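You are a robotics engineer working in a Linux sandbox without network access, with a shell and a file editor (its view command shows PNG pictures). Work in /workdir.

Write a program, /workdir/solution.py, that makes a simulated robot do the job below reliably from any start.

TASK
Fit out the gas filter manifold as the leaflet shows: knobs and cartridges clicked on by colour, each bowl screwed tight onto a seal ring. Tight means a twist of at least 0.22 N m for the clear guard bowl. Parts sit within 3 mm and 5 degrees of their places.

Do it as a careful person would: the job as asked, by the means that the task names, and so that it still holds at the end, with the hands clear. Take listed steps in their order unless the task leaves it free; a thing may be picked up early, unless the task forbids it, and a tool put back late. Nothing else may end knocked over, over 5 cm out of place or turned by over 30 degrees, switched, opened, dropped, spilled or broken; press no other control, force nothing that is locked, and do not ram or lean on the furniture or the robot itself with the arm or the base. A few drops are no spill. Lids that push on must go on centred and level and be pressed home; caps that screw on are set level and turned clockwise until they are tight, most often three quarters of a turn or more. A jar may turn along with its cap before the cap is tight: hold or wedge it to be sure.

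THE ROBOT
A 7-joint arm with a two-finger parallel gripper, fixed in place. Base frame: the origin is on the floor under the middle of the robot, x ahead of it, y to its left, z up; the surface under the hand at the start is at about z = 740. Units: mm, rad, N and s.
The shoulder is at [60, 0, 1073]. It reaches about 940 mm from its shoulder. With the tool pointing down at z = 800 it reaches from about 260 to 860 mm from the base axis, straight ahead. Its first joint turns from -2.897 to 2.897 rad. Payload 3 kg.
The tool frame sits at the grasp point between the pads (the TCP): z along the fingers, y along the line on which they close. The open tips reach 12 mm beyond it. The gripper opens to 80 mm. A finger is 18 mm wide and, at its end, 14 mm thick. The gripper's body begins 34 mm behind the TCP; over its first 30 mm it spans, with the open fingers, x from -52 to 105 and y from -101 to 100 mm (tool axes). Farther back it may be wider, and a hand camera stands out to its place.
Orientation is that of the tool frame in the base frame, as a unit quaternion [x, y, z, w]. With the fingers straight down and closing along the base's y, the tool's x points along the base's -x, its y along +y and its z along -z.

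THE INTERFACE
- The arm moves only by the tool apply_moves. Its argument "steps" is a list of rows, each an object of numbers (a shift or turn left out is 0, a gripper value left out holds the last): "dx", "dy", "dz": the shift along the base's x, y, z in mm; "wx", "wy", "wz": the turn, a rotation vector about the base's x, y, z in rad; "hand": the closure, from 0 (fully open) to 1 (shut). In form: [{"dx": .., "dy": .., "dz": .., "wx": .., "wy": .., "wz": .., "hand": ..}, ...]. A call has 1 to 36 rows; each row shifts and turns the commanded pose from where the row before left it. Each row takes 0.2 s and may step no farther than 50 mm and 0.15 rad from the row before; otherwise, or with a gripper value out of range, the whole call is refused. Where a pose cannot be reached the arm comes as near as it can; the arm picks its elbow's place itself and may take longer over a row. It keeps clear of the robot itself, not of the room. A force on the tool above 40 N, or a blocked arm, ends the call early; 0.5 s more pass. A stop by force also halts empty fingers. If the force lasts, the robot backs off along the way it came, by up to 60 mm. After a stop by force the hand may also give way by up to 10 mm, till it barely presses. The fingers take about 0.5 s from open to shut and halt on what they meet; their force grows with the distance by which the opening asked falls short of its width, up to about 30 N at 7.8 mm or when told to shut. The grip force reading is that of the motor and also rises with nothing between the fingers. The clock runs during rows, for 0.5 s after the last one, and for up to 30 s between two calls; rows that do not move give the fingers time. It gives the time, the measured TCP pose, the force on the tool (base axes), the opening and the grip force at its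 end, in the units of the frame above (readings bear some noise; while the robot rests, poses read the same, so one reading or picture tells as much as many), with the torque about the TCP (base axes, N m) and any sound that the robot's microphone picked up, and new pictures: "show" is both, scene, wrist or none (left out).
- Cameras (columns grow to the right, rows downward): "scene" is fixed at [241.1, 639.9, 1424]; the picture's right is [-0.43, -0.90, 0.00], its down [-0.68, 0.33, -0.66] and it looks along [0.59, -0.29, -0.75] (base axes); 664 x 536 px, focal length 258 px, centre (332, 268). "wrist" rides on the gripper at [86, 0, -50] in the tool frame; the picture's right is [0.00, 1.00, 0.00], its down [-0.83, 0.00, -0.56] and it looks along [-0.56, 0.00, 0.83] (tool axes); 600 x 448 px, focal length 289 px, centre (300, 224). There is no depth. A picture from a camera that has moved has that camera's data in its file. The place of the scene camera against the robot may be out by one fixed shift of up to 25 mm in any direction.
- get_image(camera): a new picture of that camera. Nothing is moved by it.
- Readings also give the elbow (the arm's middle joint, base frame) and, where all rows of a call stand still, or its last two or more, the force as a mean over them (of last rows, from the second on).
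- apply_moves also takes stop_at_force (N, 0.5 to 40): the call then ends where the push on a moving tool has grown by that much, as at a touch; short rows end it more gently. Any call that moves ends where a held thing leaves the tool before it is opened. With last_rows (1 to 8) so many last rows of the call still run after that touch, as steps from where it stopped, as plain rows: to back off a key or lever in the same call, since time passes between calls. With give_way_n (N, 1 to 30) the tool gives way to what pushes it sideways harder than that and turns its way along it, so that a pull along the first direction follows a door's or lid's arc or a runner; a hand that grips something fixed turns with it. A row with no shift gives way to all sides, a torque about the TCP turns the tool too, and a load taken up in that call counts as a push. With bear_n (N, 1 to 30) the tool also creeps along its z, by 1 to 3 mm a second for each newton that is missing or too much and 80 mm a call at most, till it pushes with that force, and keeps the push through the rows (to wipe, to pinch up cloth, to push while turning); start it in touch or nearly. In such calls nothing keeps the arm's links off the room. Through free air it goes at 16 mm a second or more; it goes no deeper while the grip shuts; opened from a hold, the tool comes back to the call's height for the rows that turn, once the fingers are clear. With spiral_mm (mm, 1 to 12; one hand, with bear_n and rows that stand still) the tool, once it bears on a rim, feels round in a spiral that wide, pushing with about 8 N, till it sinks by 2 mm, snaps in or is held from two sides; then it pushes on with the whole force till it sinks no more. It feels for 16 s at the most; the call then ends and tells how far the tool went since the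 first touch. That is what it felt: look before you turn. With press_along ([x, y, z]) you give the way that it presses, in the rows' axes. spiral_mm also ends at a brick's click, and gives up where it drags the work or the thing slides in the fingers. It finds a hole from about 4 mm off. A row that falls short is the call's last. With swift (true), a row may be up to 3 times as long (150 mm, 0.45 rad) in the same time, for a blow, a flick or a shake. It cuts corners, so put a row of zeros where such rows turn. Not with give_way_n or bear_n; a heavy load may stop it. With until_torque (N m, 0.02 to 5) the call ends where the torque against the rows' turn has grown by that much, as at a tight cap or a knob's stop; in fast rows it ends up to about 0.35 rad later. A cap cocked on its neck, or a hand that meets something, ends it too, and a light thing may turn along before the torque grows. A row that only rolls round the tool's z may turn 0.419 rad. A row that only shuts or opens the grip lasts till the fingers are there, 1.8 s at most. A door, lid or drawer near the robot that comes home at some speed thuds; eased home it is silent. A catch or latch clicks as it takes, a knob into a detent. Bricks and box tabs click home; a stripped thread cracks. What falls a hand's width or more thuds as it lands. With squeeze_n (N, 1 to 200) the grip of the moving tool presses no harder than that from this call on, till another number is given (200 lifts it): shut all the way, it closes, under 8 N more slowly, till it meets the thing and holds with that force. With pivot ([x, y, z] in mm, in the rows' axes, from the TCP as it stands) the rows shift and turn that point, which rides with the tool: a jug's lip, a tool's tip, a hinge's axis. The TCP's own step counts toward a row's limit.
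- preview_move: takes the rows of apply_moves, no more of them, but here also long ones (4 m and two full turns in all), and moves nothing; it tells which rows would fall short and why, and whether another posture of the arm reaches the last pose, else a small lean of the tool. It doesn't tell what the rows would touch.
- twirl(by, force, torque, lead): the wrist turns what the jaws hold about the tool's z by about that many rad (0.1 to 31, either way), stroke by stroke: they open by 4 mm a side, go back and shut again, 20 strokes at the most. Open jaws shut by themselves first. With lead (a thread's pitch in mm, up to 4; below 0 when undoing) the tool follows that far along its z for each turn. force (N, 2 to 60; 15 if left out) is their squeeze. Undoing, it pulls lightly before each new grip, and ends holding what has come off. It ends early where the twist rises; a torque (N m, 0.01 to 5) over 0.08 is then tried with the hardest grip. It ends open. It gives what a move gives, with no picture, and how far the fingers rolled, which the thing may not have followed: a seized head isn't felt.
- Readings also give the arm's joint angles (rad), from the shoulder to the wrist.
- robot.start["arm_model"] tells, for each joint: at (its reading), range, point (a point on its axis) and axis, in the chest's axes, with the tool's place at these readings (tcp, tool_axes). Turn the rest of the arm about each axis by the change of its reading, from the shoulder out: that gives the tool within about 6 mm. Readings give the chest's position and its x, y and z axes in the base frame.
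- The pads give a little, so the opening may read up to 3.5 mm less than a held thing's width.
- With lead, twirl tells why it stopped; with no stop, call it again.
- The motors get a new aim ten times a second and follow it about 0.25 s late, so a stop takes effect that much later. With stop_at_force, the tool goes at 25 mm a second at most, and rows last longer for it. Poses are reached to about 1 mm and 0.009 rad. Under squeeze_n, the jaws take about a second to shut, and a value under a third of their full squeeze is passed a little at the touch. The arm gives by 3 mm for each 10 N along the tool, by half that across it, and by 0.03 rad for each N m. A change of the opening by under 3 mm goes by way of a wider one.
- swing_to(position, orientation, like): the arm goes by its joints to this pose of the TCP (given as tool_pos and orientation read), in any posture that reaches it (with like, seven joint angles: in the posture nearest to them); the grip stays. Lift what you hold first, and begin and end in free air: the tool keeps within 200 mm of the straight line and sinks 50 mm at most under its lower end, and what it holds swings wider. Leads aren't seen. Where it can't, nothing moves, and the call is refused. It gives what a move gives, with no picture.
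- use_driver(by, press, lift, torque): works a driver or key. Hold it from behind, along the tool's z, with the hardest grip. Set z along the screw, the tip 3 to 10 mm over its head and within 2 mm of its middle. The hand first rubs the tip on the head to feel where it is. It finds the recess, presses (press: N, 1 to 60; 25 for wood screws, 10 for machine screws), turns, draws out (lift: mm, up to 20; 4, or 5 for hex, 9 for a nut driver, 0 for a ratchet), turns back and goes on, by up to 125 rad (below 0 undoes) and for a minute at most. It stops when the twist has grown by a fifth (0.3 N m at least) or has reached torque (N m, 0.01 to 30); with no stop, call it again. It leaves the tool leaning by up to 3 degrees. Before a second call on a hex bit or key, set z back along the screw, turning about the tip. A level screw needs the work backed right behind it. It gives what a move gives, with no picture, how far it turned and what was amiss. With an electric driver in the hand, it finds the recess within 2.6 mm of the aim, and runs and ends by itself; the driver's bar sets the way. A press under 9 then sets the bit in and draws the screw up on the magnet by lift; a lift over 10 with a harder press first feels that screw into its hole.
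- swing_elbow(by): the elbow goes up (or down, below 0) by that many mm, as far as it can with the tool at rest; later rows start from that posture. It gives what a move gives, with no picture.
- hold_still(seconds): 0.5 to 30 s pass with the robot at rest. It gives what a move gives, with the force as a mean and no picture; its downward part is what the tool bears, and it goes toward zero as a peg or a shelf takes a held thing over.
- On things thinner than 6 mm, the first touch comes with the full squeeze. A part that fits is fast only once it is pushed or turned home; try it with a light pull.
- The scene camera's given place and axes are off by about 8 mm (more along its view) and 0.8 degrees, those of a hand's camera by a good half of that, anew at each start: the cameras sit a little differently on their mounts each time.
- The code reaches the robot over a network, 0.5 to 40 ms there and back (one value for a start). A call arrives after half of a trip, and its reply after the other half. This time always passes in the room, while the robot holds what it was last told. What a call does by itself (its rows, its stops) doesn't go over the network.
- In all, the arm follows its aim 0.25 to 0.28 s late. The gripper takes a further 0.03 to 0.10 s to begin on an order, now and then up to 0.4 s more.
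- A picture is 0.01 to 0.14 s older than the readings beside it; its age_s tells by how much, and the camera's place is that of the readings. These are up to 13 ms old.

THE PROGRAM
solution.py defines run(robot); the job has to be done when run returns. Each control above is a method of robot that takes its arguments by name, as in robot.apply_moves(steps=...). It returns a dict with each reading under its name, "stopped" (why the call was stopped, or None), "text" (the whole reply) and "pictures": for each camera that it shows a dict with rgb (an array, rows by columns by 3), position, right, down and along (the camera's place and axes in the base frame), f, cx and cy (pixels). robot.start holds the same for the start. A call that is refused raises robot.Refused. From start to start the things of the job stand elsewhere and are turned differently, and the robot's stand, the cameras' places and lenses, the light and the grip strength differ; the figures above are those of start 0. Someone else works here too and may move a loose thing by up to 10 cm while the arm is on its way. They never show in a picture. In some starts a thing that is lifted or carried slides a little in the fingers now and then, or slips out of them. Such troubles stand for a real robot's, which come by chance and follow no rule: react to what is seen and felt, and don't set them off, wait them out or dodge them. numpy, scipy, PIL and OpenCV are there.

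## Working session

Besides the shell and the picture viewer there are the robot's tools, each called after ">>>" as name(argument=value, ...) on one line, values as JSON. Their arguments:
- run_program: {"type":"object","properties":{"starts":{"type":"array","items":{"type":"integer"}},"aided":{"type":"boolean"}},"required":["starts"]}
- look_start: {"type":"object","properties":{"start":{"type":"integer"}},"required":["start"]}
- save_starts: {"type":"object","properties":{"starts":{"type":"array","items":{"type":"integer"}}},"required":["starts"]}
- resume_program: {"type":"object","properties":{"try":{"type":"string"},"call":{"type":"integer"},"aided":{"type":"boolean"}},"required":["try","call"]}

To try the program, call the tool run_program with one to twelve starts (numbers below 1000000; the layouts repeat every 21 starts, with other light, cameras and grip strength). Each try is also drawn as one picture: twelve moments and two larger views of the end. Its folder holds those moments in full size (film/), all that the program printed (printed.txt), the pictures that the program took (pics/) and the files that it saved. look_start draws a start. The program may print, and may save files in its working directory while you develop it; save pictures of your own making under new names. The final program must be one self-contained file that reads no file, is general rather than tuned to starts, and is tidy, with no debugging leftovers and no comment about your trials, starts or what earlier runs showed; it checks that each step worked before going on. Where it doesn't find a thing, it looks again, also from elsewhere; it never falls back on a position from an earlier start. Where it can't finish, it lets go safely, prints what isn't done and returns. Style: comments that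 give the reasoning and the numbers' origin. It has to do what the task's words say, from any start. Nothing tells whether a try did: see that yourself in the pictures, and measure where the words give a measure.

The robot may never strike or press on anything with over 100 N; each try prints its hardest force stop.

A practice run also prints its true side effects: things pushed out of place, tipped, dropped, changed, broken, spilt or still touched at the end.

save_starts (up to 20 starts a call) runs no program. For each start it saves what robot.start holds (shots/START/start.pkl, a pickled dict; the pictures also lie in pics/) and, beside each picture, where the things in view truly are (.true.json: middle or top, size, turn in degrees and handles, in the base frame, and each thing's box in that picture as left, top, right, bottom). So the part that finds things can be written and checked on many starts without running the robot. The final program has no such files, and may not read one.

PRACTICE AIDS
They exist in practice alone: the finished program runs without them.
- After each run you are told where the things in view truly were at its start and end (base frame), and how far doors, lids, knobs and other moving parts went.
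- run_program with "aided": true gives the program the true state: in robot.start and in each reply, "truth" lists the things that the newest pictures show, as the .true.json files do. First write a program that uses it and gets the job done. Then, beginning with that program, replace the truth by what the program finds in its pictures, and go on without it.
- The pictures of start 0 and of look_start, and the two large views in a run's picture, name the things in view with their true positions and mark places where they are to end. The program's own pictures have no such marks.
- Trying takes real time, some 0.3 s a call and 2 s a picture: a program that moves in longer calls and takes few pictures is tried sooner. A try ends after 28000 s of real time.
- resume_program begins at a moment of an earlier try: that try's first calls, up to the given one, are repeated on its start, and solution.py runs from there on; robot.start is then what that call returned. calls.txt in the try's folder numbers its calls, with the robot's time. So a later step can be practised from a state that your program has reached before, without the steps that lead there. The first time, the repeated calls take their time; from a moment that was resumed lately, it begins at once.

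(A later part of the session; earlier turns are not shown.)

View /tmp/end_038.png

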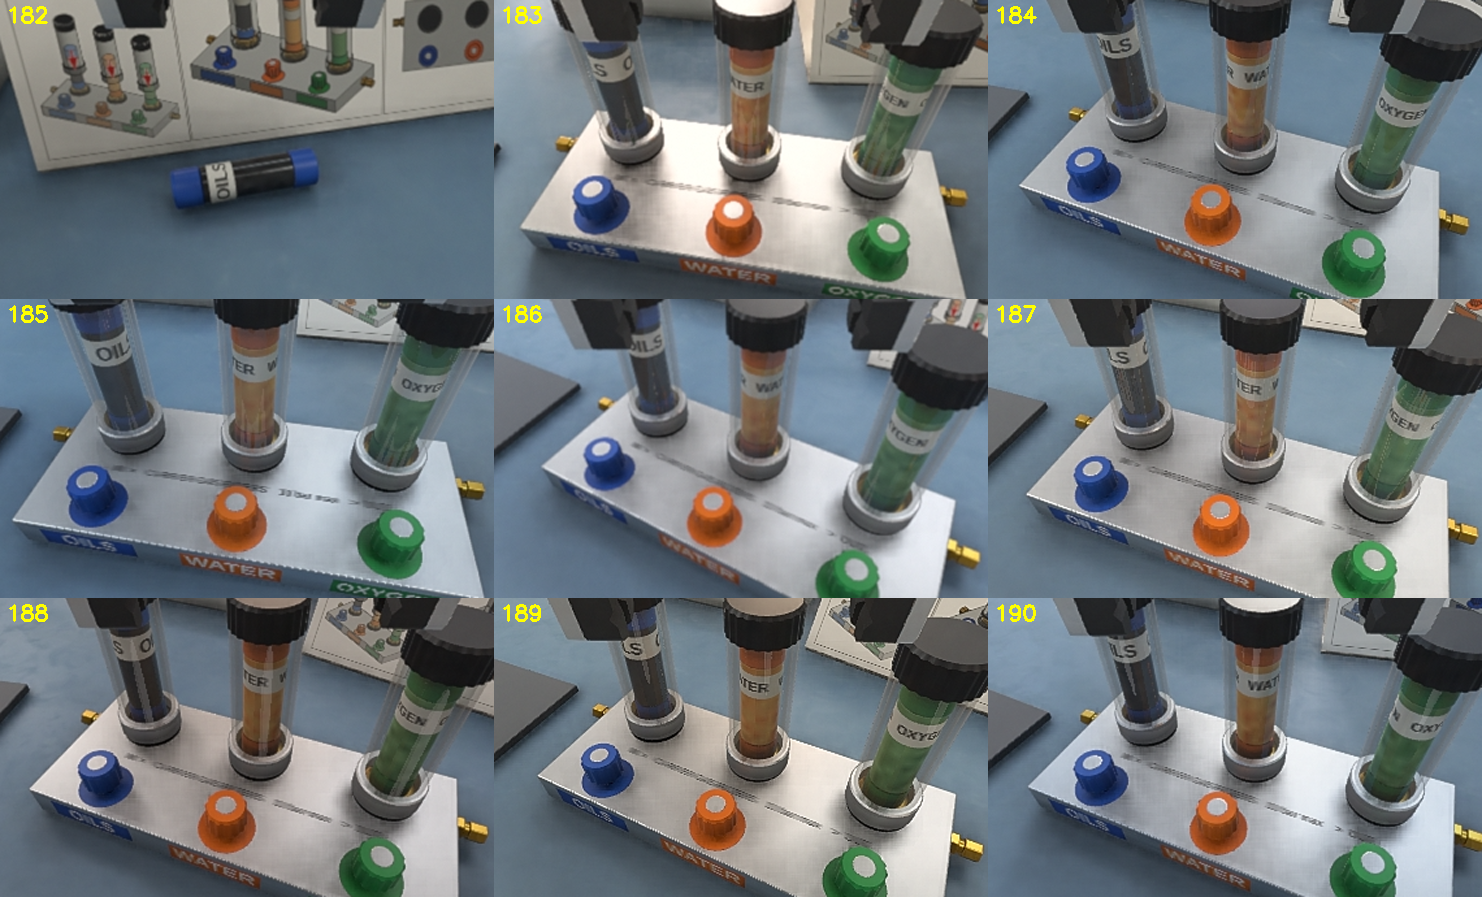

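```bash
cd /workdir && cat src/8_job.py
```

```text
# ---------------------------------------------------------------------------
# The job
# ---------------------------------------------------------------------------

# Headings (from the shoulder's line of sight), slants and distances of the camera.
CALIBRATION = ((0, 0.55, 330), (1.2, 0.55, 290), (1.2, 0.2, 290), (-1.2, 0.2, 290), (-1.2, 0.55, 290))
WIDE = ((-1.1, 0.55, 370), (0, 0.7, 380), (0, 0.25, 370), (1.1, 0.55, 370))
CLOSE = ((-1.3, 0.6, 230), (0, 0.75, 230), (0, 0.2, 230), (1.3, 0.6, 230))
TIGHT = 0.3  # N m: the task's 0.22 with room for the error of the reading
PITCH = 2.0  # how far a bowl sinks in one turn


class Job:
    def __init__(self, robot):
        self.robot, self.arm = robot, Arm(robot)
        self.random = np.random.default_rng(0)
        self.mount = np.zeros(6)
        self.scene = None
        self.hunts_left = 0           # searches of the whole table that may still end in vain
        self.part = self.grip = None  # the part in the hand, and its pose in the tool frame
        picture = robot.start["pictures"]["wrist"]
        self.eye = (picture["position"] - self.arm.p) @ self.arm.R
        self.sight = np.array(picture["along"]) @ self.arm.R

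    # Moving and looking

    def planner(self, part, cramped=False):
        return Planner(self.scene, self.arm.model, part, cramped)

    def travel(self, p, R):
        """To a pose, or to as near above it as leaves room all round."""
        arm, skin, step = self.arm, hand_skin(self.arm.width), 40
        if self.part:  # gently, as one carries small things near a table's edge
            skin, step = np.r_[skin, self.grip.skin(8)], 14
        ways = self.planner(self.part).ways(arm.polar, arm.model.polar(p, R), skin)
        if not any(arm.sweep(path, step) for path in ways):
            arm.unwind()
            raise Trouble("the arm finds no way there")

    def lower(self, by):
        """Straight down among things. A touch sends the hand back up, to see what has changed."""
        arm = self.arm
        if by > 0 and (arm.shift(-by * UP, step=5, stop_at_force=5) or "pop" in arm.heard):  # pop: a part came off
            self.check_grip()
            self.scene.failures.append((arm.p, arm.R))
            if self.part:  # it is stood aside, and what is fitted looked over, before it goes down there again
                self.part.misses += 1
                self.part.standing = False
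            arm.shift(20 * UP, step=5)
            self.hunt(arm.p)
            raise Trouble("the hand touched something on its way down")

    def look(self):
        """A picture from the hand. It also shows whether a held part has shifted."""
        arm, part, grip = self.arm, self.part, self.grip
        arm.shift(np.zeros(3), show="wrist")  # a row at rest, since a picture is older than the readings
        view = View(arm.reply["pictures"]["wrist"], arm, self.mount)
        if part:
            if search_hold(grip, arm, view):
                part.standing = False  # such a hold is too unsure for a seat: the part is stood up and taken anew
            part.p, part.R = arm.p + arm.R @ grip.p, arm.R @ grip.R
            view.in_front.append(part.skin(8))
            view.remount(self.mount)
        return view

    def look_round(self, target, vantages):
        """Pictures of a point from several sides; flatter ones where the arm does not reach over it."""
        model, views = self.arm.model, []
        bearing = model.polar(target, DOWN)[0]
        for heading, slant, distance in vantages:
            tips = np.arctan2(-self.sight[0], self.sight[2]) - slant - span(0, 0.9, 0.1)
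            R = yawed(bearing + heading) @ turn(np.outer(tips, [0, 1, 0])) @ DOWN
            p = target - R @ (self.eye + distance * self.sight)
            for easy in np.flatnonzero(model.solve(p, R)[1] < 1)[:1]:
                try:
                    self.travel(p[easy], R[easy])
                    views.append(self.look())
                except Trouble as trouble:
                    print(f"One view is left out: {trouble}.")
        return views

    # Finding

    def find_manifold(self):
        """Pans over the table till the manifold shows; seen from five sides it also calibrates the camera."""
        arm = self.arm
        for bearing in (None, 0.5, 1.0, -0.5, 0, -1.0, 1.5, -1.5):
            if bearing is not None:  # at a height that clears the leaflet
                path = np.linspace(arm.polar, [bearing, 480, 0, 0, 0, 0], 40)
                path[:, 2] = TABLE + 320
                arm.sweep(path)
            value, found = search_manifold(self.look(), self.random)
            if value < 0.45:  # other things reach 0.3
                continue
            found.p[2] = TABLE
            self.scene = self.scene or Scene(found, self.random)
            self.scene.manifold = found
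            self.scene.move_fitted()
            views = self.look_round(found.at(0, 0, DECK), CALIBRATION)
            if len(views) > 2 and fit(found, views, leeway([20, 20, 0], [0, 0, 0.05]), self.scene.parts,
                                      reaches=(12, 9, 6, 4, 3, 2, 2, 2), mount=self.mount).min() > 0.45:
                self.scene.move_fitted()
                return views
        raise Trouble("the manifold is not to be found")

    def survey(self):
        """Maps the table: the parts lie about the boards on either side of the manifold."""
        views = self.find_manifold()
        for side in (-1, 1):
            views += self.look_round(self.scene.manifold.at(20, 330 * side, 60), WIDE[::-side])
        self.scene.map_table(views)
        for shape, count in self.missing():
            self.scene.find_parts(shape, count, views)

    def missing(self):
        """Shapes of which parts are not accounted for, and how many; the plainest to see first."""
        needed = [(make(colour), 1) for make in (cartridge, knob) for colour in STATIONS] + [(ring(), 3), (bowl(), 3)]
        known = [(part.shape.kind, part.shape.colour) for part in self.scene.parts]
        counts = [(shape, count - known.count((shape.kind, shape.colour))) for shape, count in needed]
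        return [(shape, count) for shape, count in counts if count > 0]

    def hunt(self, near):
        """Checks the loose parts about a point and looks for missing ones: there first, then all over the table."""
        scene, near = self.scene, np.r_[near[:2], TABLE + 30]
        places = sorted((scene.manifold.at(x, y, 30) for x in (-150, 80) for y in (-450, -150, 150, 450)),
                        key=lambda place: norm(place - near)) if self.hunts_left else []
        views = []
        for place, vantages in [(near, CLOSE), (near, WIDE[::-1]), *((place, WIDE) for place in places)]:
            views = views[-4:] + self.look_round(place, vantages)
            for part in scene.loose():
                seeing = nearest_views(part.middle, views)
                nearby = part is not self.part and len(seeing) > 1 and norm(part.middle - place) < 220
                if nearby and scene.likeness(part, seeing) < 0.35:
                    scene.parts.remove(part)
            known = len(scene.parts)
            for shape, count in self.missing() if len(views) > 2 else []:
                scene.find_parts(shape, count, views)
            for part in scene.parts[known:]:
                part.views = views if norm(part.middle - near) < 130 else []
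            if not self.missing():
                return
        self.hunts_left = max(self.hunts_left - 1, 0)

    def find_again(self, part):
        """Forgets where a part was thought to be, and looks for it from there."""
        self.scene.parts.remove(part)
        self.hunt(part.middle)

    def measure_manifold(self, views):
        """It stands loose, so it is measured anew before and after each part goes on."""
        scene, stand, others = self.scene, self.scene.manifold, self.scene.others(self.part)
        if sum(stand.outline(view, others)[2].sum() for view in views) < 15:
            return  # a slanted hand may get only a glimpse of one edge, which would mislead
        fits = []
        for reaches in ((3, 2, 2), (10, 7, 5, 3, 2, 2)):  # the wide search alone may take shadows for edges
            moved = Thing(stand.shape, stand.p, stand.R)
            share = fit(moved, views, leeway([3, 3, 0], [0, 0, 0.02]), others, reaches=reaches).max()
            fits.append((share, moved))
        share, moved = max(fits, key=lambda pair: pair[0])
        if share < 0.35:
            self.find_manifold()
            raise Trouble("the manifold was not where it had been")
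        scene.manifold = moved
        scene.move_fitted()

    # Picking up

    def next_move(self, kind):
        """The part to take next, with its grip: one in the way, else one that is due.

        Where there is no good grip on it, its neighbours go first. Once they have, a cramped grip is tried.
        """
        scene, shoulder = self.scene, self.arm.model.shoulder
        due = sorted((part for part in scene.loose() if part.shape.kind == kind),
                     key=lambda part: (not part.standing, norm(part.p - shoulder)))
        for wanted in ([part for part in scene.loose() if scene.in_the_way(part)], due):
            gaps = {other: min(norm(other.middle - part.middle) for part in wanted)
                    for other in scene.loose() if wanted and other not in wanted}
            neighbours = [other for other in gaps if gaps[other] < 170]  # within the sweep of the palm and the camera
            neighbours.sort(key=lambda other: gaps[other] - other.middle[2])  # the near and the tall hinder most
            options = [(part, False) for part in wanted + neighbours] + [(part, True) for part in wanted]
            for part, cramped in sorted(options, key=lambda option: option[0] in gaps and option[0].set_aside):
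                if not part.standing and not part.views:  # which way up it lies shows only from near by
                    self.find_again(part)
                    return None
                choice = self.planner(part, cramped).choose_grip(self.seat_for(part, kind))
                if choice:
                    part.set_aside = part in gaps
                    return part, *choice
        for part in due[:1]:
            self.find_again(part)
        raise Trouble(f"no {kind} can be gripped" if due else f"a {kind} is not to be found")

    def seat_for(self, part, kind):
        """The part as it would sit on the manifold; None if its turn has not come or something lies there."""
        scene = self.scene
        for colour, place in scene.free_seats(part.shape.kind).items():
            if part.shape.kind == kind and part.shape.colour in (colour, None):
                seat = Thing(part.shape, scene.manifold.at(*place), scene.manifold.R, place)
                column = seat.p + np.outer(span(0, 100, 5), UP)
                strays = [other for other in scene.loose() if other is not part]
                if not any(other.covers(column, part.shape.radius + 3).any() for other in strays):
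                    return seat
        return None

    def approach(self, part, grip, R):
        """Brings the open fingers round a part, making sure on the way that it is still there."""
        arm, scene = self.arm, self.scene
        self.travel(part.p - R @ grip.p + HOVER * UP, R)
        arm.jaws(grip.opening)
        views = list(part.views)
        for last in (False, True):
            views.append(self.look())
            scene.refine(part, views)
            if scene.likeness(part, views[-1:]) < 0.4:
                self.find_again(part)
                raise Trouble(f"the {part} was not where it had been")
            if not last and scene.seems_reversed(part, views[-1:]):
                part.p, part.R, part.standing = part.at(0, 0, part.shape.length), part.R @ DOWN, False
                part.views = views
                raise Trouble(f"the {part} is the other way round")
            R = turn(swing(R @ grip.axis, part.axis)) @ R
            p = part.p - R @ grip.p
            arm.align(R)
            arm.settle(np.r_[p[:2], arm.p[2]], 0.8 if last else 2.0)
            if not last:
                self.lower(arm.p[2] - p[2] - 45)  # at 45 the tips are still above the part
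        if not arm.shift((p[2] - arm.p[2]) * UP, step=4, stop_at_force=4):
            arm.settle(p, 0.8)
        elif arm.p[2] > p[2] + 3:
            scene.failures.append((p, R))
            arm.shift(20 * UP, step=5)
            self.find_again(part)
            raise Trouble(f"the fingers met something at the {part}")

    def pick(self, part, grip, R):
        arm = self.arm
        self.approach(part, grip, R)
        self.part, self.grip = part, grip.closed((part.p - arm.p) @ arm.R, part.axis @ arm.R)
        arm.jaws(0)
        self.check_grip()
        start = arm.aim_p
        if arm.shift(15 * UP, step=3, rest=3, stop_at_force=12) or arm.force[2] < -3:  # no part weighs over 1 N
            self.check_grip()
            self.scene.failures.append((start, R))
            arm.line(start, step=3, stop_at_force=12)
            self.let_go()
            self.find_again(part)
            raise Trouble(f"the {part} is caught")

    def check_grip(self):
        """The opening reads up to 3.5 mm less than the width held, and a bowl is 5 thinner than its collar."""
        part = self.part
        if part and not max(self.grip.width - 10, 0.8) < self.arm.width < self.grip.width + 2.5:  # empty, it reads 0.3
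            self.scene.failures.append((self.arm.p, self.arm.R))
            self.let_go()
            self.find_again(part)
            raise Trouble(f"the {part} is not in the fingers")

    def let_go(self):
        arm, part, grip = self.arm, self.part, self.grip
        part.p, part.R, part.views = arm.p + arm.R @ grip.p, arm.R @ grip.R, []
        self.part = self.grip = None
        arm.jaws(max(grip.opening, arm.width + GAP))

    # Putting down

    def put(self, kind):
        """Takes the held part to its seat, or else to a free spot from where the next grip can."""
        arm, part, grip = self.arm, self.part, self.grip
        seat = self.seat_for(part, kind) if part.standing and part.misses < 2 else None
        name, goal, R = self.planner(part).choose_goal(grip, seat)
        goal, entry = (seat, SEATS[kind][2]) if name == "seat" else (goal, 0)
        self.travel(goal.p - R @ grip.p + (entry + 35) * UP, R)
        views = []
        for last in (False, True):
            self.check_grip()
            views.append(self.look())
            if (goal is seat and not part.standing) or angle_between(part.axis, goal.axis) > 0.1:
                raise Trouble(f"the {part} has gone askew in the fingers")
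            if goal is seat:
                self.measure_manifold(views)
                seat.p = self.scene.manifold.at(*seat.seat)
            if not last:
                arm.settle(np.r_[goal.p[:2], part.p[2]], 1.5, grip.p)
                self.lower(part.p[2] - goal.p[2] - entry - 14)
        if goal is seat:
            arm.settle(seat.p + (entry + 5) * UP, 0.45, grip.p)
            self.seat_part(seat)
        else:
            self.set_down(name)

    def set_down(self, name):
        arm, part = self.arm, self.part
        arm.shift(-min(28, arm.tips - TABLE - 1.5) * UP, step=1.2, stop_at_force=2.5)
        self.check_grip()
        self.let_go()
        part.standing = name == "stand"
        if part.standing:
            part.p, part.R = np.r_[part.middle[:2], TABLE], np.eye(3)
        else:  # should it have to be laid down once more, then in another way
            self.scene.failures.append((arm.p, arm.R))
        arm.shift(45 * UP, step=8)
        if part.misses > 1:  # it may be the wrong way up
            self.find_again(part)

    # Fitting

    def above(self, seat):
        """How far the held part still is from its seat."""
        return (self.arm.p + self.arm.R @ self.grip.p - seat.p)[2]

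    def press(self, seat, force, step=1.0):
        """Down till the part bears with that force. It aims well past home: the arm gives 0.3 mm for each newton."""
        self.arm.shift(-(self.above(seat) + 0.3 * force + 10) * UP, step=step, stop_at_force=force)
        self.check_grip()
        return self.arm.heard

    def feel(self):
        """From a rim, feels round for the hole."""
        self.arm.shift(np.zeros(3), bear_n=9, spiral_mm=4, press_along=[0, 0, -1])
        self.arm.take_aim()
        self.check_grip()
        return self.arm.heard

    def click_on(self, seat):
        """A knob snaps at 2 N and a cartridge at 10. Unheard, a part is tried with a light pull."""
        force = {"knob": 6, "cartridge": 15}[seat.shape.kind]
        if "snap" in self.press(seat, force, 0.8) or "snap" in self.feel() or "snap" in self.press(seat, force, 0.8):
            return True
        resists = self.above(seat) < 3 and self.arm.shift(6 * UP, step=0.3, stop_at_force=3.5)
        return bool(resists) and self.above(seat) < 4

    def work_on(self, seat):
        """A ring has 0.6 mm of play, and swings in the pads where it catches: it is worked on in small circles."""
        arm, entry = self.arm, SEATS["ring"][2]
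        rows = np.arange(32)
        for radius in (1.5, 2.2, 2.8):
            top = arm.aim_p + (entry + 3 - self.above(seat)) * UP
            helix = top + yawed(rows * np.pi / 4)[:, 0] * radius - np.outer(rows * 0.35, UP)
            arm.line(top, step=3)
            if not arm.follow([(p, arm.aim_R) for p in helix], stop_at_force=16):
                arm.line(np.r_[top[:2], arm.aim_p[2]])
            self.press(seat, 7)
            if arm.tips < seat.p[2] + 1.5 or self.above(seat) < 2.5:  # caught on one side, it stays 6 mm high
                arm.shift(1.2 * UP)  # the tips are not to scrape the deck as they open
                return True
        return False

    def set_on(self, seat):
        """A bowl comes to rest on its thread 6 mm short of home, but on top of the boss at 8."""
        self.press(seat, 4)
        if self.above(seat) > SHORT + 1.2:
            self.feel()
        return self.above(seat) < SHORT + 4

    def seat_part(self, seat):
        arm, part = self.arm, self.part
        kind = part.shape.kind
        if not {"ring": self.work_on, "bowl": self.set_on}.get(kind, self.click_on)(seat):
            part.misses += 1
            arm.shift(20 * UP, step=3, stop_at_force=15)
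            raise Trouble(f"the {part} did not go onto its seat")
        self.let_go()
        if kind == "bowl":
            self.screw(part, seat)
        part.seat = seat.seat
        self.scene.move_fitted()
        self.hunts_left = max(self.hunts_left, 1)  # where it lay, it may have hidden a part that is missing
        arm.shift(50 * UP, step=8)

    def screw(self, part, seat):
        """Turns a bowl that rests on its thread till it is tight. The hand takes it anew, square on the thread."""
        arm = self.arm
        grip = Grip(part.shape, 110 * UP, np.zeros(3), DOWN)
        part.p, part.R = seat.p + SHORT * UP, seat.R
        if angle_between(arm.R[:, 2], -UP) > 0.05 or arm.p[2] < part.at(0, 0, 100)[2]:
            R = self.planner(part).reach([grip], part.p[None], part.R[None], 0)[1][0, 0]
            arm.shift(45 * UP, step=8)
            self.travel(part.at(0, 0, 155), R)
            self.measure_manifold([self.look()])
            part.p = self.scene.manifold.at(*seat.seat) + SHORT * UP
            arm.settle(np.r_[part.p[:2], arm.p[2]], 0.8)
            self.lower(arm.p[2] - part.at(0, 0, 110)[2])
        arm.settle(part.at(0, 0, 110), 0.4)
        turned = 0
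        for _ in range(4):
            rolled, why = arm.twirl(12, force=25, torque=TIGHT, lead=PITCH)
            turned += rolled
            if "torque" in why and turned * PITCH / (2 * np.pi) > SHORT - 1.5:
                return
            if why and "torque" not in why:
                break
        arm.twirl(-min(turned + 2, 31), force=25, lead=-PITCH)  # it is cocked, or the thread has not taken
        arm.jaws(grip.opening)
        arm.shift(45 * UP, step=8)
        self.find_again(part)
        raise Trouble(f"the {part} did not come tight on its ring")

    def inspect(self):
        """Looks over the uppermost part on each stem and port. One that is not home counts as loose again."""
        scene = self.scene
        fitted = [part for kind in SEATS for part in scene.parts if part.seat and part.shape.kind == kind]
        if not fitted:
            return
        views = self.look_round(scene.manifold.at(0, 0, 60), CLOSE)
        if len(views) < 3:
            raise Trouble("the manifold cannot be seen from all sides")
        self.measure_manifold(views)
        for part in {part.seat[:2]: part for part in fitted}.values():
            if not scene.is_home(part, views):
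                self.find_again(part)
                raise Trouble(f"the {part} does not sit right")

    # The whole

    def fit_all(self, kinds):
        """Takes up parts and puts them down till every seat of these kinds is filled, the earlier kinds first."""
        self.hunts_left, upset = 3, False
        for _ in range(24):  # a part may take three moves, and its neighbours some more
            try:
                self.check_grip()
                due = [kind for kind in kinds if self.scene.free_seats(kind)]
                if not self.part and (upset or not due):  # a mishap may have undone what was fitted
                    self.inspect()
                    upset = False
                    if not due:
                        return
                if not self.part:
                    if self.missing() and self.hunts_left:
                        self.hunt(self.scene.manifold.p)
                    elif all(part.shape.kind != due[0] for part in self.scene.loose()):
                        break
                    move = self.next_move(due[0])
                    if not move:
                        continue
                    self.pick(*move)
                self.put(due[0] if due else None)
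            except (Trouble, self.robot.Refused) as trouble:
                print(f"Trying again: {trouble}.")
                upset = True
        raise Trouble(f"the searches and tries for the {kinds[-1]}s are used up")

    def give_up(self):
        """Puts down what the hand holds: on a free spot if there is one, else where it is."""
        if self.part:
            self.part.misses = 0
            try:
                self.put(None)
            except (Trouble, self.robot.Refused):
                if self.part:
                    self.arm.shift(-max(self.arm.p[2] - TABLE, 0) * UP, step=3, stop_at_force=3)
                    self.let_go()
        for kind in SEATS:
            for colour in self.scene.free_seats(kind) if self.scene else STATIONS:
                print(f"Not done: the {kind} at the {colour} station.")

    def run(self):
        arm = self.arm
        try:
            arm.line(np.r_[arm.p[:2], max(arm.p[2], TABLE + 300)])
            self.survey()
            for step in range(len(SEATS)):
                self.fit_all(list(SEATS)[:step + 1])
            print("Done: all knobs, rings, cartridges and bowls are fitted.")
        except (Trouble, self.robot.Refused) as trouble:
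            print(f"Giving up: {trouble}.")
            self.give_up()
        arm.shift(60 * UP, step=10)


def run(robot):
    Job(robot).run()
```

```bash
cd /workdir && cat src/7_hand.py
```

```text
# ---------------------------------------------------------------------------
# Choosing grips and places that keep the hand clear
# ---------------------------------------------------------------------------

GAP = 6.5     # between an open finger and the part: twice what eye and arm may be out together
HOVER = 110   # from this far above its goal the camera has the goal in the middle of the picture
SLIDE = 24    # room below a carried part: held by its top, it may slide 22 mm before it leaves the pads
CRUISE = TABLE + 160  # over the tallest thing that may have been moved: a bowl on the manifold, at 149
FINE_SPINS = yawed(np.arange(48) * np.pi / 24)
SPINS = FINE_SPINS[::2]

# Where the pads take a part, the best first: heights along its axis, and how far beyond
# the TCP that point lies. The tips end 12.3 beyond it, so 11.7 picks a ring off the table.
HOLDS = {"knob": ((8.5, 12, 5), (6.5, 9)), "ring": ((2,), (8.3, 9.5, 11.7)),
         "cartridge": ((82, 47, 20), (3, 7)), "bowl": ((108, 60, 30), (2, 6))}


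def box_skin(low, high, step):
    points = grid(*(span(a, b, step) for a, b in zip(low, high)))
    return points[((points == low) | (points == high)).any(1)]


# Palm, its back, a plug, the camera with its bracket and the last link, as the
# scene camera shows them. Each is taken 4 mm larger, since it swings wider than the tips.
BODY = np.concatenate([box_skin(np.subtract(low, 4), np.add(high, 4), 11) for low, high in (
    ((-24, -102, -50), (24, 102, -34)), ((-32, -104, -100), (32, 104, -50)), ((-53, -22, -70), (-20, 22, -43)),
    ((70, -20, -90), (97, 20, -45)), ((25, -20, -90), (114, 20, -55)), ((-50, -95, -170), (50, 50, -100)))])
WRIST = 50 * unit(box_skin((-1, -1, -1), (1, 1, 1), 0.7))


def hand_skin(opening):
    return np.concatenate([BODY, *(box_skin(low, high, 4) for low, high in finger_boxes(opening))])


class Grip(Thing):
    """A part in the tool frame. The pads take it at point, given in its own frame; place is that in the tool's."""

    def __init__(self, shape, point, place, R):
        super().__init__(shape, place - R @ point, R)
        self.point = point

    @property
    def square(self):
        """The part's axis once the pads have closed: along their line if they take its ends, else across it."""
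        return unit(self.axis * ([0, 1, 0] if abs(self.axis[1]) > 0.8 else [1, 0, 1]))

    @property
    def width(self):
        return self.shape.length if self.square[1] else 2 * (self.shape.radius - abs(self.point[1]))

    @property
    def opening(self):
        """A part that lies out of square needs more room between the 18 mm wide pads, and gets less of a gap."""
        skew = angle_between(self.axis, self.square)
        return round(np.clip((self.width + 18 * np.sin(skew)) / np.cos(skew) + 5, self.width + 2 * GAP, 80))

    def closed(self, p, axis):
        """The grip on a part found at p with that axis: the pads centre it and turn it square."""
        R = turn(swing(self.axis, axis)) @ self.R
        found = Grip(self.shape, self.point, p + R @ self.point, R)
        return Grip(self.shape, self.point, found.at(*self.point) * [1, 0, 1], turn(swing(axis, found.square)) @ R)


def grips_for(shape, cramped=False):
    """The ways to hold a part, with a cost for each.

    The pads close square to the axis; the fingers may lie at any slant to it. The steps are finer
    about 50 degrees: those slants alone both lift a lying part off the table and stand it up.
    In a cramped place any hold along the part will do, up to 3 mm from the tips' ends and
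    out of square; a knob may be taken by its ends, and a ring be pinched by its rim.
    """
    grips, costs, slants = [], [], np.radians([*range(-165, 181, 15), -52.5, 52.5])
    slight, skews = slants[np.abs(slants) < 0.3], np.array([0, -0.35, 0.35])
    heights, depths = HOLDS[shape.kind]
    if not cramped:
        holds = grid(slight if shape.kind == "ring" else slants, [0], [0], heights, [0], depths)
    elif shape.kind == "ring":  # a flat pad meets its inside 14.5 mm from its middle, so a pinch is at 18
        skews = np.r_[skews, skews - np.pi / 2, skews + np.pi / 2]
        holds = np.r_[grid(slants, [0], [0], heights, [0, -5, 5], depths),
                      grid(slight, skews, [-18, 18], heights, [0], [4, *depths])]
    else:  # at 0.75 rad a bowl just fits between the open pads
        skews = np.r_[skews, np.multiply([-1, 1], np.pi / 2 if shape.kind == "knob" else 0.75)]
        holds = grid(slants, skews, [0], span(7, shape.length - 7, 20), [0], [*depths, 9.5])
    for slant, skew, side, height, across, depth in holds:
        grip = Grip(shape, (0, side, height), (across, 0, depth), turn([0, slant, 0]) @ DOWN @ turn([skew, 0, 0]))
        if not grip.covers(BODY, 0).any():
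            lever = abs(height - shape.length / 2) * abs(np.sin(slant))  # lets the weight twist it in the pads
            grips.append(grip)
            costs.append(lever / 80 + abs(skew) + (np.hypot(across, depth - depths[0]) + (height != heights[0])) / 10)
    return grips, np.array(costs)


class Planner:
    """Judges hand poses against a height map of everything but the part being handled.

    The hand always comes and goes straight up, so a pose that is clear has a clear way too.
    For a part in a cramped place it tries more and worse poses, and leaves the wrist less room.
    """

    def __init__(self, scene, model, part=None, cramped=False):
        self.scene, self.model, self.plan, self.part, self.cramped = scene, model, scene.plan, part, cramped
        self.heights = np.maximum(scene.relief([scene.manifold, *scene.boards, *scene.others(part)]), scene.heaps)
        # Sideways room: 2 mm is needed and 6 is welcome; 14 is kept while carrying, and 30 in fast moves.
        self.widened = {room: cv2.dilate(self.heights, self.plan.disc(room)) for room in (2, 6, 14, 30)}

    def depths(self, skin, p, R, room):
        """How deep each point of a skin lies in the widened map, for rows of poses."""
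        points = p[:, None] + skin @ R.transpose(0, 2, 1)
        return self.widened[room][self.plan.cells(points)] - points[..., 2]

    def wrist_depth(self, q):
        joints = self.model.forward(q)[0]
        balls = np.stack([(joints[:, 3] + 2 * joints[:, 5]) / 3, joints[:, 5], joints[:, 6]], 1)
        points = (balls[:, :, None] + WRIST).reshape(len(q), -1, 3)
        return (self.widened[30][self.plan.cells(points)] - points[..., 2]).max(1) + (3 if self.cramped else 25)

    def profile(self, corners, skin, room, floor=TABLE):
        """The path through corners in polar form, raised in one hump till the skin has that room all round."""
        path = np.concatenate([np.linspace(a, b, 60) for a, b in zip(corners, corners[1:])])
        p, R = self.model.pose(path)
        rise = np.max([self.depths(skin, p, R, room).max(1) + max(room, SLIDE),
                       self.wrist_depth(self.model.solve(p, R)[0]),
                       floor - p[:, 2] - (R[:, 2] @ skin.T).min(1)], 0)
        z = ndimage.maximum_filter1d(p[:, 2] + np.maximum(rise, 0), 5, mode="nearest")
        path[:, 2] = np.minimum(np.maximum.accumulate(z), np.maximum.accumulate(z[::-1])[::-1])
        return path

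    def ways(self, first, last, skin):
        """Yields paths between polar poses, the best first; the arm is drawn in only if it must be.

        An empty hand cruises high if it can. A part is carried low, round its neighbours
        rather than over them, so that it would neither fall far nor off the table.
        """
        drawn_in = [[end[0], 500, max(end[2], TABLE + 200), 0, 0, end[5]] for end in (first, last)]
        if self.part:
            start, R = self.model.pose(first)
            asides = start + 120 * SPINS[::2, 0]  # a little over half the palm's width
            asides = asides[distance_to(~self.scene.table, self.plan)[self.plan.cells(asides)] > 100]
            routes = [(first, last)] + [(first, self.model.polar(p, R, -first[5]), last) for p in asides]
            yield from sorted((self.profile(route, skin, 14) for route in routes), key=self.carrying_cost)[:4]
        for floor in (TABLE,) if self.part else (CRUISE, TABLE):
            for route in ((first, last), (first, *drawn_in, last)):
                yield self.profile(route, skin, 30, floor)

    def carrying_cost(self, path):
        """The mean height, with 25 mm of way counted as one more, and a strained arm as many."""
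        p, R = self.model.pose(path)
        strain = np.minimum(self.model.solve(p[::6], R[::6])[1], 3)
        return p[:, 2].mean() + norm(np.diff(p[:, :2], axis=0)).sum() / 25 + 30 * strain.max()

    def judge(self, p, R, opening, drop):
        """Cost of rows of hand poses. drop: how far above its pose the fingers may be stopped."""
        skin = hand_skin(opening)
        sunk = self.depths(skin, p, R, 2).max(1)
        cost, free = np.full(len(p), np.inf), sunk < drop
        if free.any():
            p, R = p[free], R[free]
            q, strain = self.model.solve(p, R)
            crowded = sum(np.sqrt(np.sum(self.depths(skin, p, R, room) > 3, 1)) for room in (6, 14))
            cost[free] = (strain + self.model.solve(p + HOVER * UP, R)[1] + np.where(self.wrist_depth(q) > 0, np.inf, 0)
                          + crowded / 10 + 0.1 * np.maximum(sunk[free] + 2 - max(drop, 0), 0)
                          + 2 * (1 + R[:, 2, 2]) + 3 * np.abs(R[:, 2, 1]) + 0.1 * np.abs(q[:, 6]))
            for failed_p, failed_R in self.scene.failures:
                cost[free] += 2 * ((norm(p - failed_p) < 15) & (norm(rotvec(R @ failed_R.T)) < 0.4))
        return cost

    def reach(self, grips, p, R, drop):
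        """For each grip (rows) and each pose of the part (columns): the least cost, and the tool's axes for it."""
        grip_p, grip_R = np.array([grip.p for grip in grips]), np.array([grip.R.T for grip in grips])
        # At 1 rad of lean the palm has come lower than the tips. The pads close within 15 degrees
        # of level, or at worst 30, where the lower finger meets the table beside a lying part.
        spins, bank = (FINE_SPINS, 0.51) if self.cramped else (SPINS, 0.27)
        tool_R = (R[:, None] @ spins) @ grip_R[:, None, None]
        tool_p = p[:, None] - np.einsum("gksij,gj->gksi", tool_R, grip_p)
        sensible = (tool_R[..., 2, 2] < -np.cos(1.0)) & (np.abs(tool_R[..., 2, 1]) < bank)
        cost, openings = np.full(sensible.shape, np.inf), np.array([grip.opening for grip in grips])
        for opening in set(openings):
            tried = np.argwhere(sensible & (openings == opening)[:, None, None])
            for first in range(0, len(tried), 400):
                some = tuple(tried[first:first + 400].T)
                cost[some] = self.judge(tool_p[some], tool_R[some], opening, drop)
        best = cost.argmin(2)[..., None, None, None]
        return cost.min(2), np.take_along_axis(tool_R, best, 2)[:, :, 0]

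    def spots(self):
        """Up to three roomy places on the bare table, half way out, where the arm is nimblest."""
        room = distance_to((self.heights > TABLE) | ~self.scene.bare, self.plan)
        points = self.plan.points(np.indices(room.shape).transpose(1, 2, 0))
        radius = norm(points - self.model.shoulder[:2])
        merit = np.minimum(room, 110) - 0.25 * np.abs(radius - 500) - 0.12 * norm(points - self.scene.manifold.p[:2])
        merit[(room < self.part.shape.length / 2 + 25) | (radius > 700)] = -np.inf
        spots = []
        while len(spots) < 3 and np.isfinite(merit.max()):
            spots.append(np.r_[points[np.unravel_index(merit.argmax(), merit.shape)], TABLE])
            merit[norm(points - spots[-1][:2]) < 70] = -np.inf
        return np.reshape(spots, (-1, 3))

    def rests(self, spots, tilt):
        """Poses of the part on the spots, tipped by that angle toward each of twelve sides."""
        shape = self.part.shape
        axes = np.tile(SPINS[::2 if tilt else 24] @ [np.sin(tilt), 0, np.cos(tilt)], (len(spots), 1))
        p = np.repeat(spots, 12 if tilt else 1, 0) - shape.length / 2 * axes
        p[:, 2] += TABLE - lowest(shape, p, axes)
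        return p, frame_along(axes)

    def stands(self, grips, spots):
        """Poses, costs and tool axes for standing the part up. The squat ones right themselves if let go tipped."""
        tilts = {"knob": (0, 0.3, 0.55), "ring": (0, 0.3, 0.6, 1.35)}.get(self.part.shape.kind, (0,))
        p, R = map(np.concatenate, zip(*(self.rests(spots, tilt) for tilt in tilts)))
        cost, tool = self.reach(grips, p, R, 5)
        return p, R, cost + 4 * angle_between(R[:, :, 2], UP), tool

    def goals(self, grips, seat):
        """Yields where the part can go, the best first: a name, its poses, and costs and tool axes by grip."""
        if seat:
            cost, tool = self.reach(grips, seat.p[None], seat.R[None], 3)
            slant = np.array([[angle_between(grip.axis, -UP)] for grip in grips])
            yield "seat", seat.p[None], seat.R[None], cost + 4 * slant, tool
        spots = self.spots()
        yield "stand", *self.stands(grips, spots)
        if self.part.shape.kind == "ring":
            return
        # Last, it is laid so that the next grip can stand it up. From head down the hand may not turn
        # it all the way, and lets it go 0.3 rad short, to fall flat; or first takes it to where there is room.
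        flat = self.rests(spots, np.pi / 2)
        next_grips = [grip for grip in grips_for(self.part.shape)[0] if angle_between(grip.axis, -UP) < 1.4]
        onward = self.stands(next_grips, spots[:1])[2].min(1, initial=np.inf, keepdims=True)
        onward = (self.reach(next_grips, *flat, -0.8)[0] + onward).min(0)
        for poses in (flat, self.rests(spots, np.pi / 2 + 0.3), self.rests(spots, np.pi)):
            cost, tool = self.reach(grips, *poses, 3)
            yield "lay", *poses, cost + onward, tool

    def turning_cost(self, grip, R):
        """The closing pads are to swing a part away from what it lies against, and not into it."""
        p = self.part.p - R @ grip.p
        before, after = (np.mean(self.depths(held.skin(4), p[None], R[None], 2) > 3)
                         for held in (grip, grip.closed(grip.p, grip.axis)))
        return 40 * max(after - before, 0)

    def choose_grip(self, seat):
        """The grip and the tool's axes that bring the part furthest toward its seat, or None."""
        part = self.part
        grips, costs = grips_for(part.shape, self.cramped)
        cost, tool = self.reach(grips, part.p[None], frame_along(part.axis)[None], -0.8)
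        costs, possible = costs + cost[:, 0], np.flatnonzero(np.isfinite(cost[:, 0]))
        if not len(possible):
            return None
        if self.cramped:  # any free spot is a gain
            best = min(possible, key=lambda k: costs[k] + self.turning_cost(grips[k], tool[k, 0]))
            return grips[best], tool[best, 0]
        for *_, onward, _ in self.goals([grips[k] for k in possible], seat if part.standing else None):
            total = costs[possible] + onward.min(1, initial=np.inf)
            if np.isfinite(total.min()):
                best = possible[total.argmin()]
                return grips[best], tool[best, 0]
        return None

    def choose_goal(self, grip, seat):
        """For the grip as it is: the goal's name, the part's pose there and the tool's axes."""
        for name, p, R, cost, tool in self.goals([grip], seat):
            if np.isfinite(cost).any():
                best = cost[0].argmin()
                return name, Thing(grip.shape, p[best], R[best]), tool[0, best]
        # No way of resting suits this hold: with the fingers straight down, the part is let go as it hangs.
        spots = self.spots() + (max(grip.skin(4)[:, 2].max(), TIPS) + 1) * UP
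        p, R = np.repeat(spots, len(SPINS), 0), np.tile(SPINS @ DOWN, (len(spots), 1, 1))
        cost = self.judge(p, R, grip.opening, 0)
        if not np.isfinite(cost).any():
            raise Trouble(f"there is no place to put the {self.part}")
        p, R = p[cost.argmin()], R[cost.argmin()]
        return "lay", Thing(grip.shape, p + R @ grip.p, R @ grip.R), R
```

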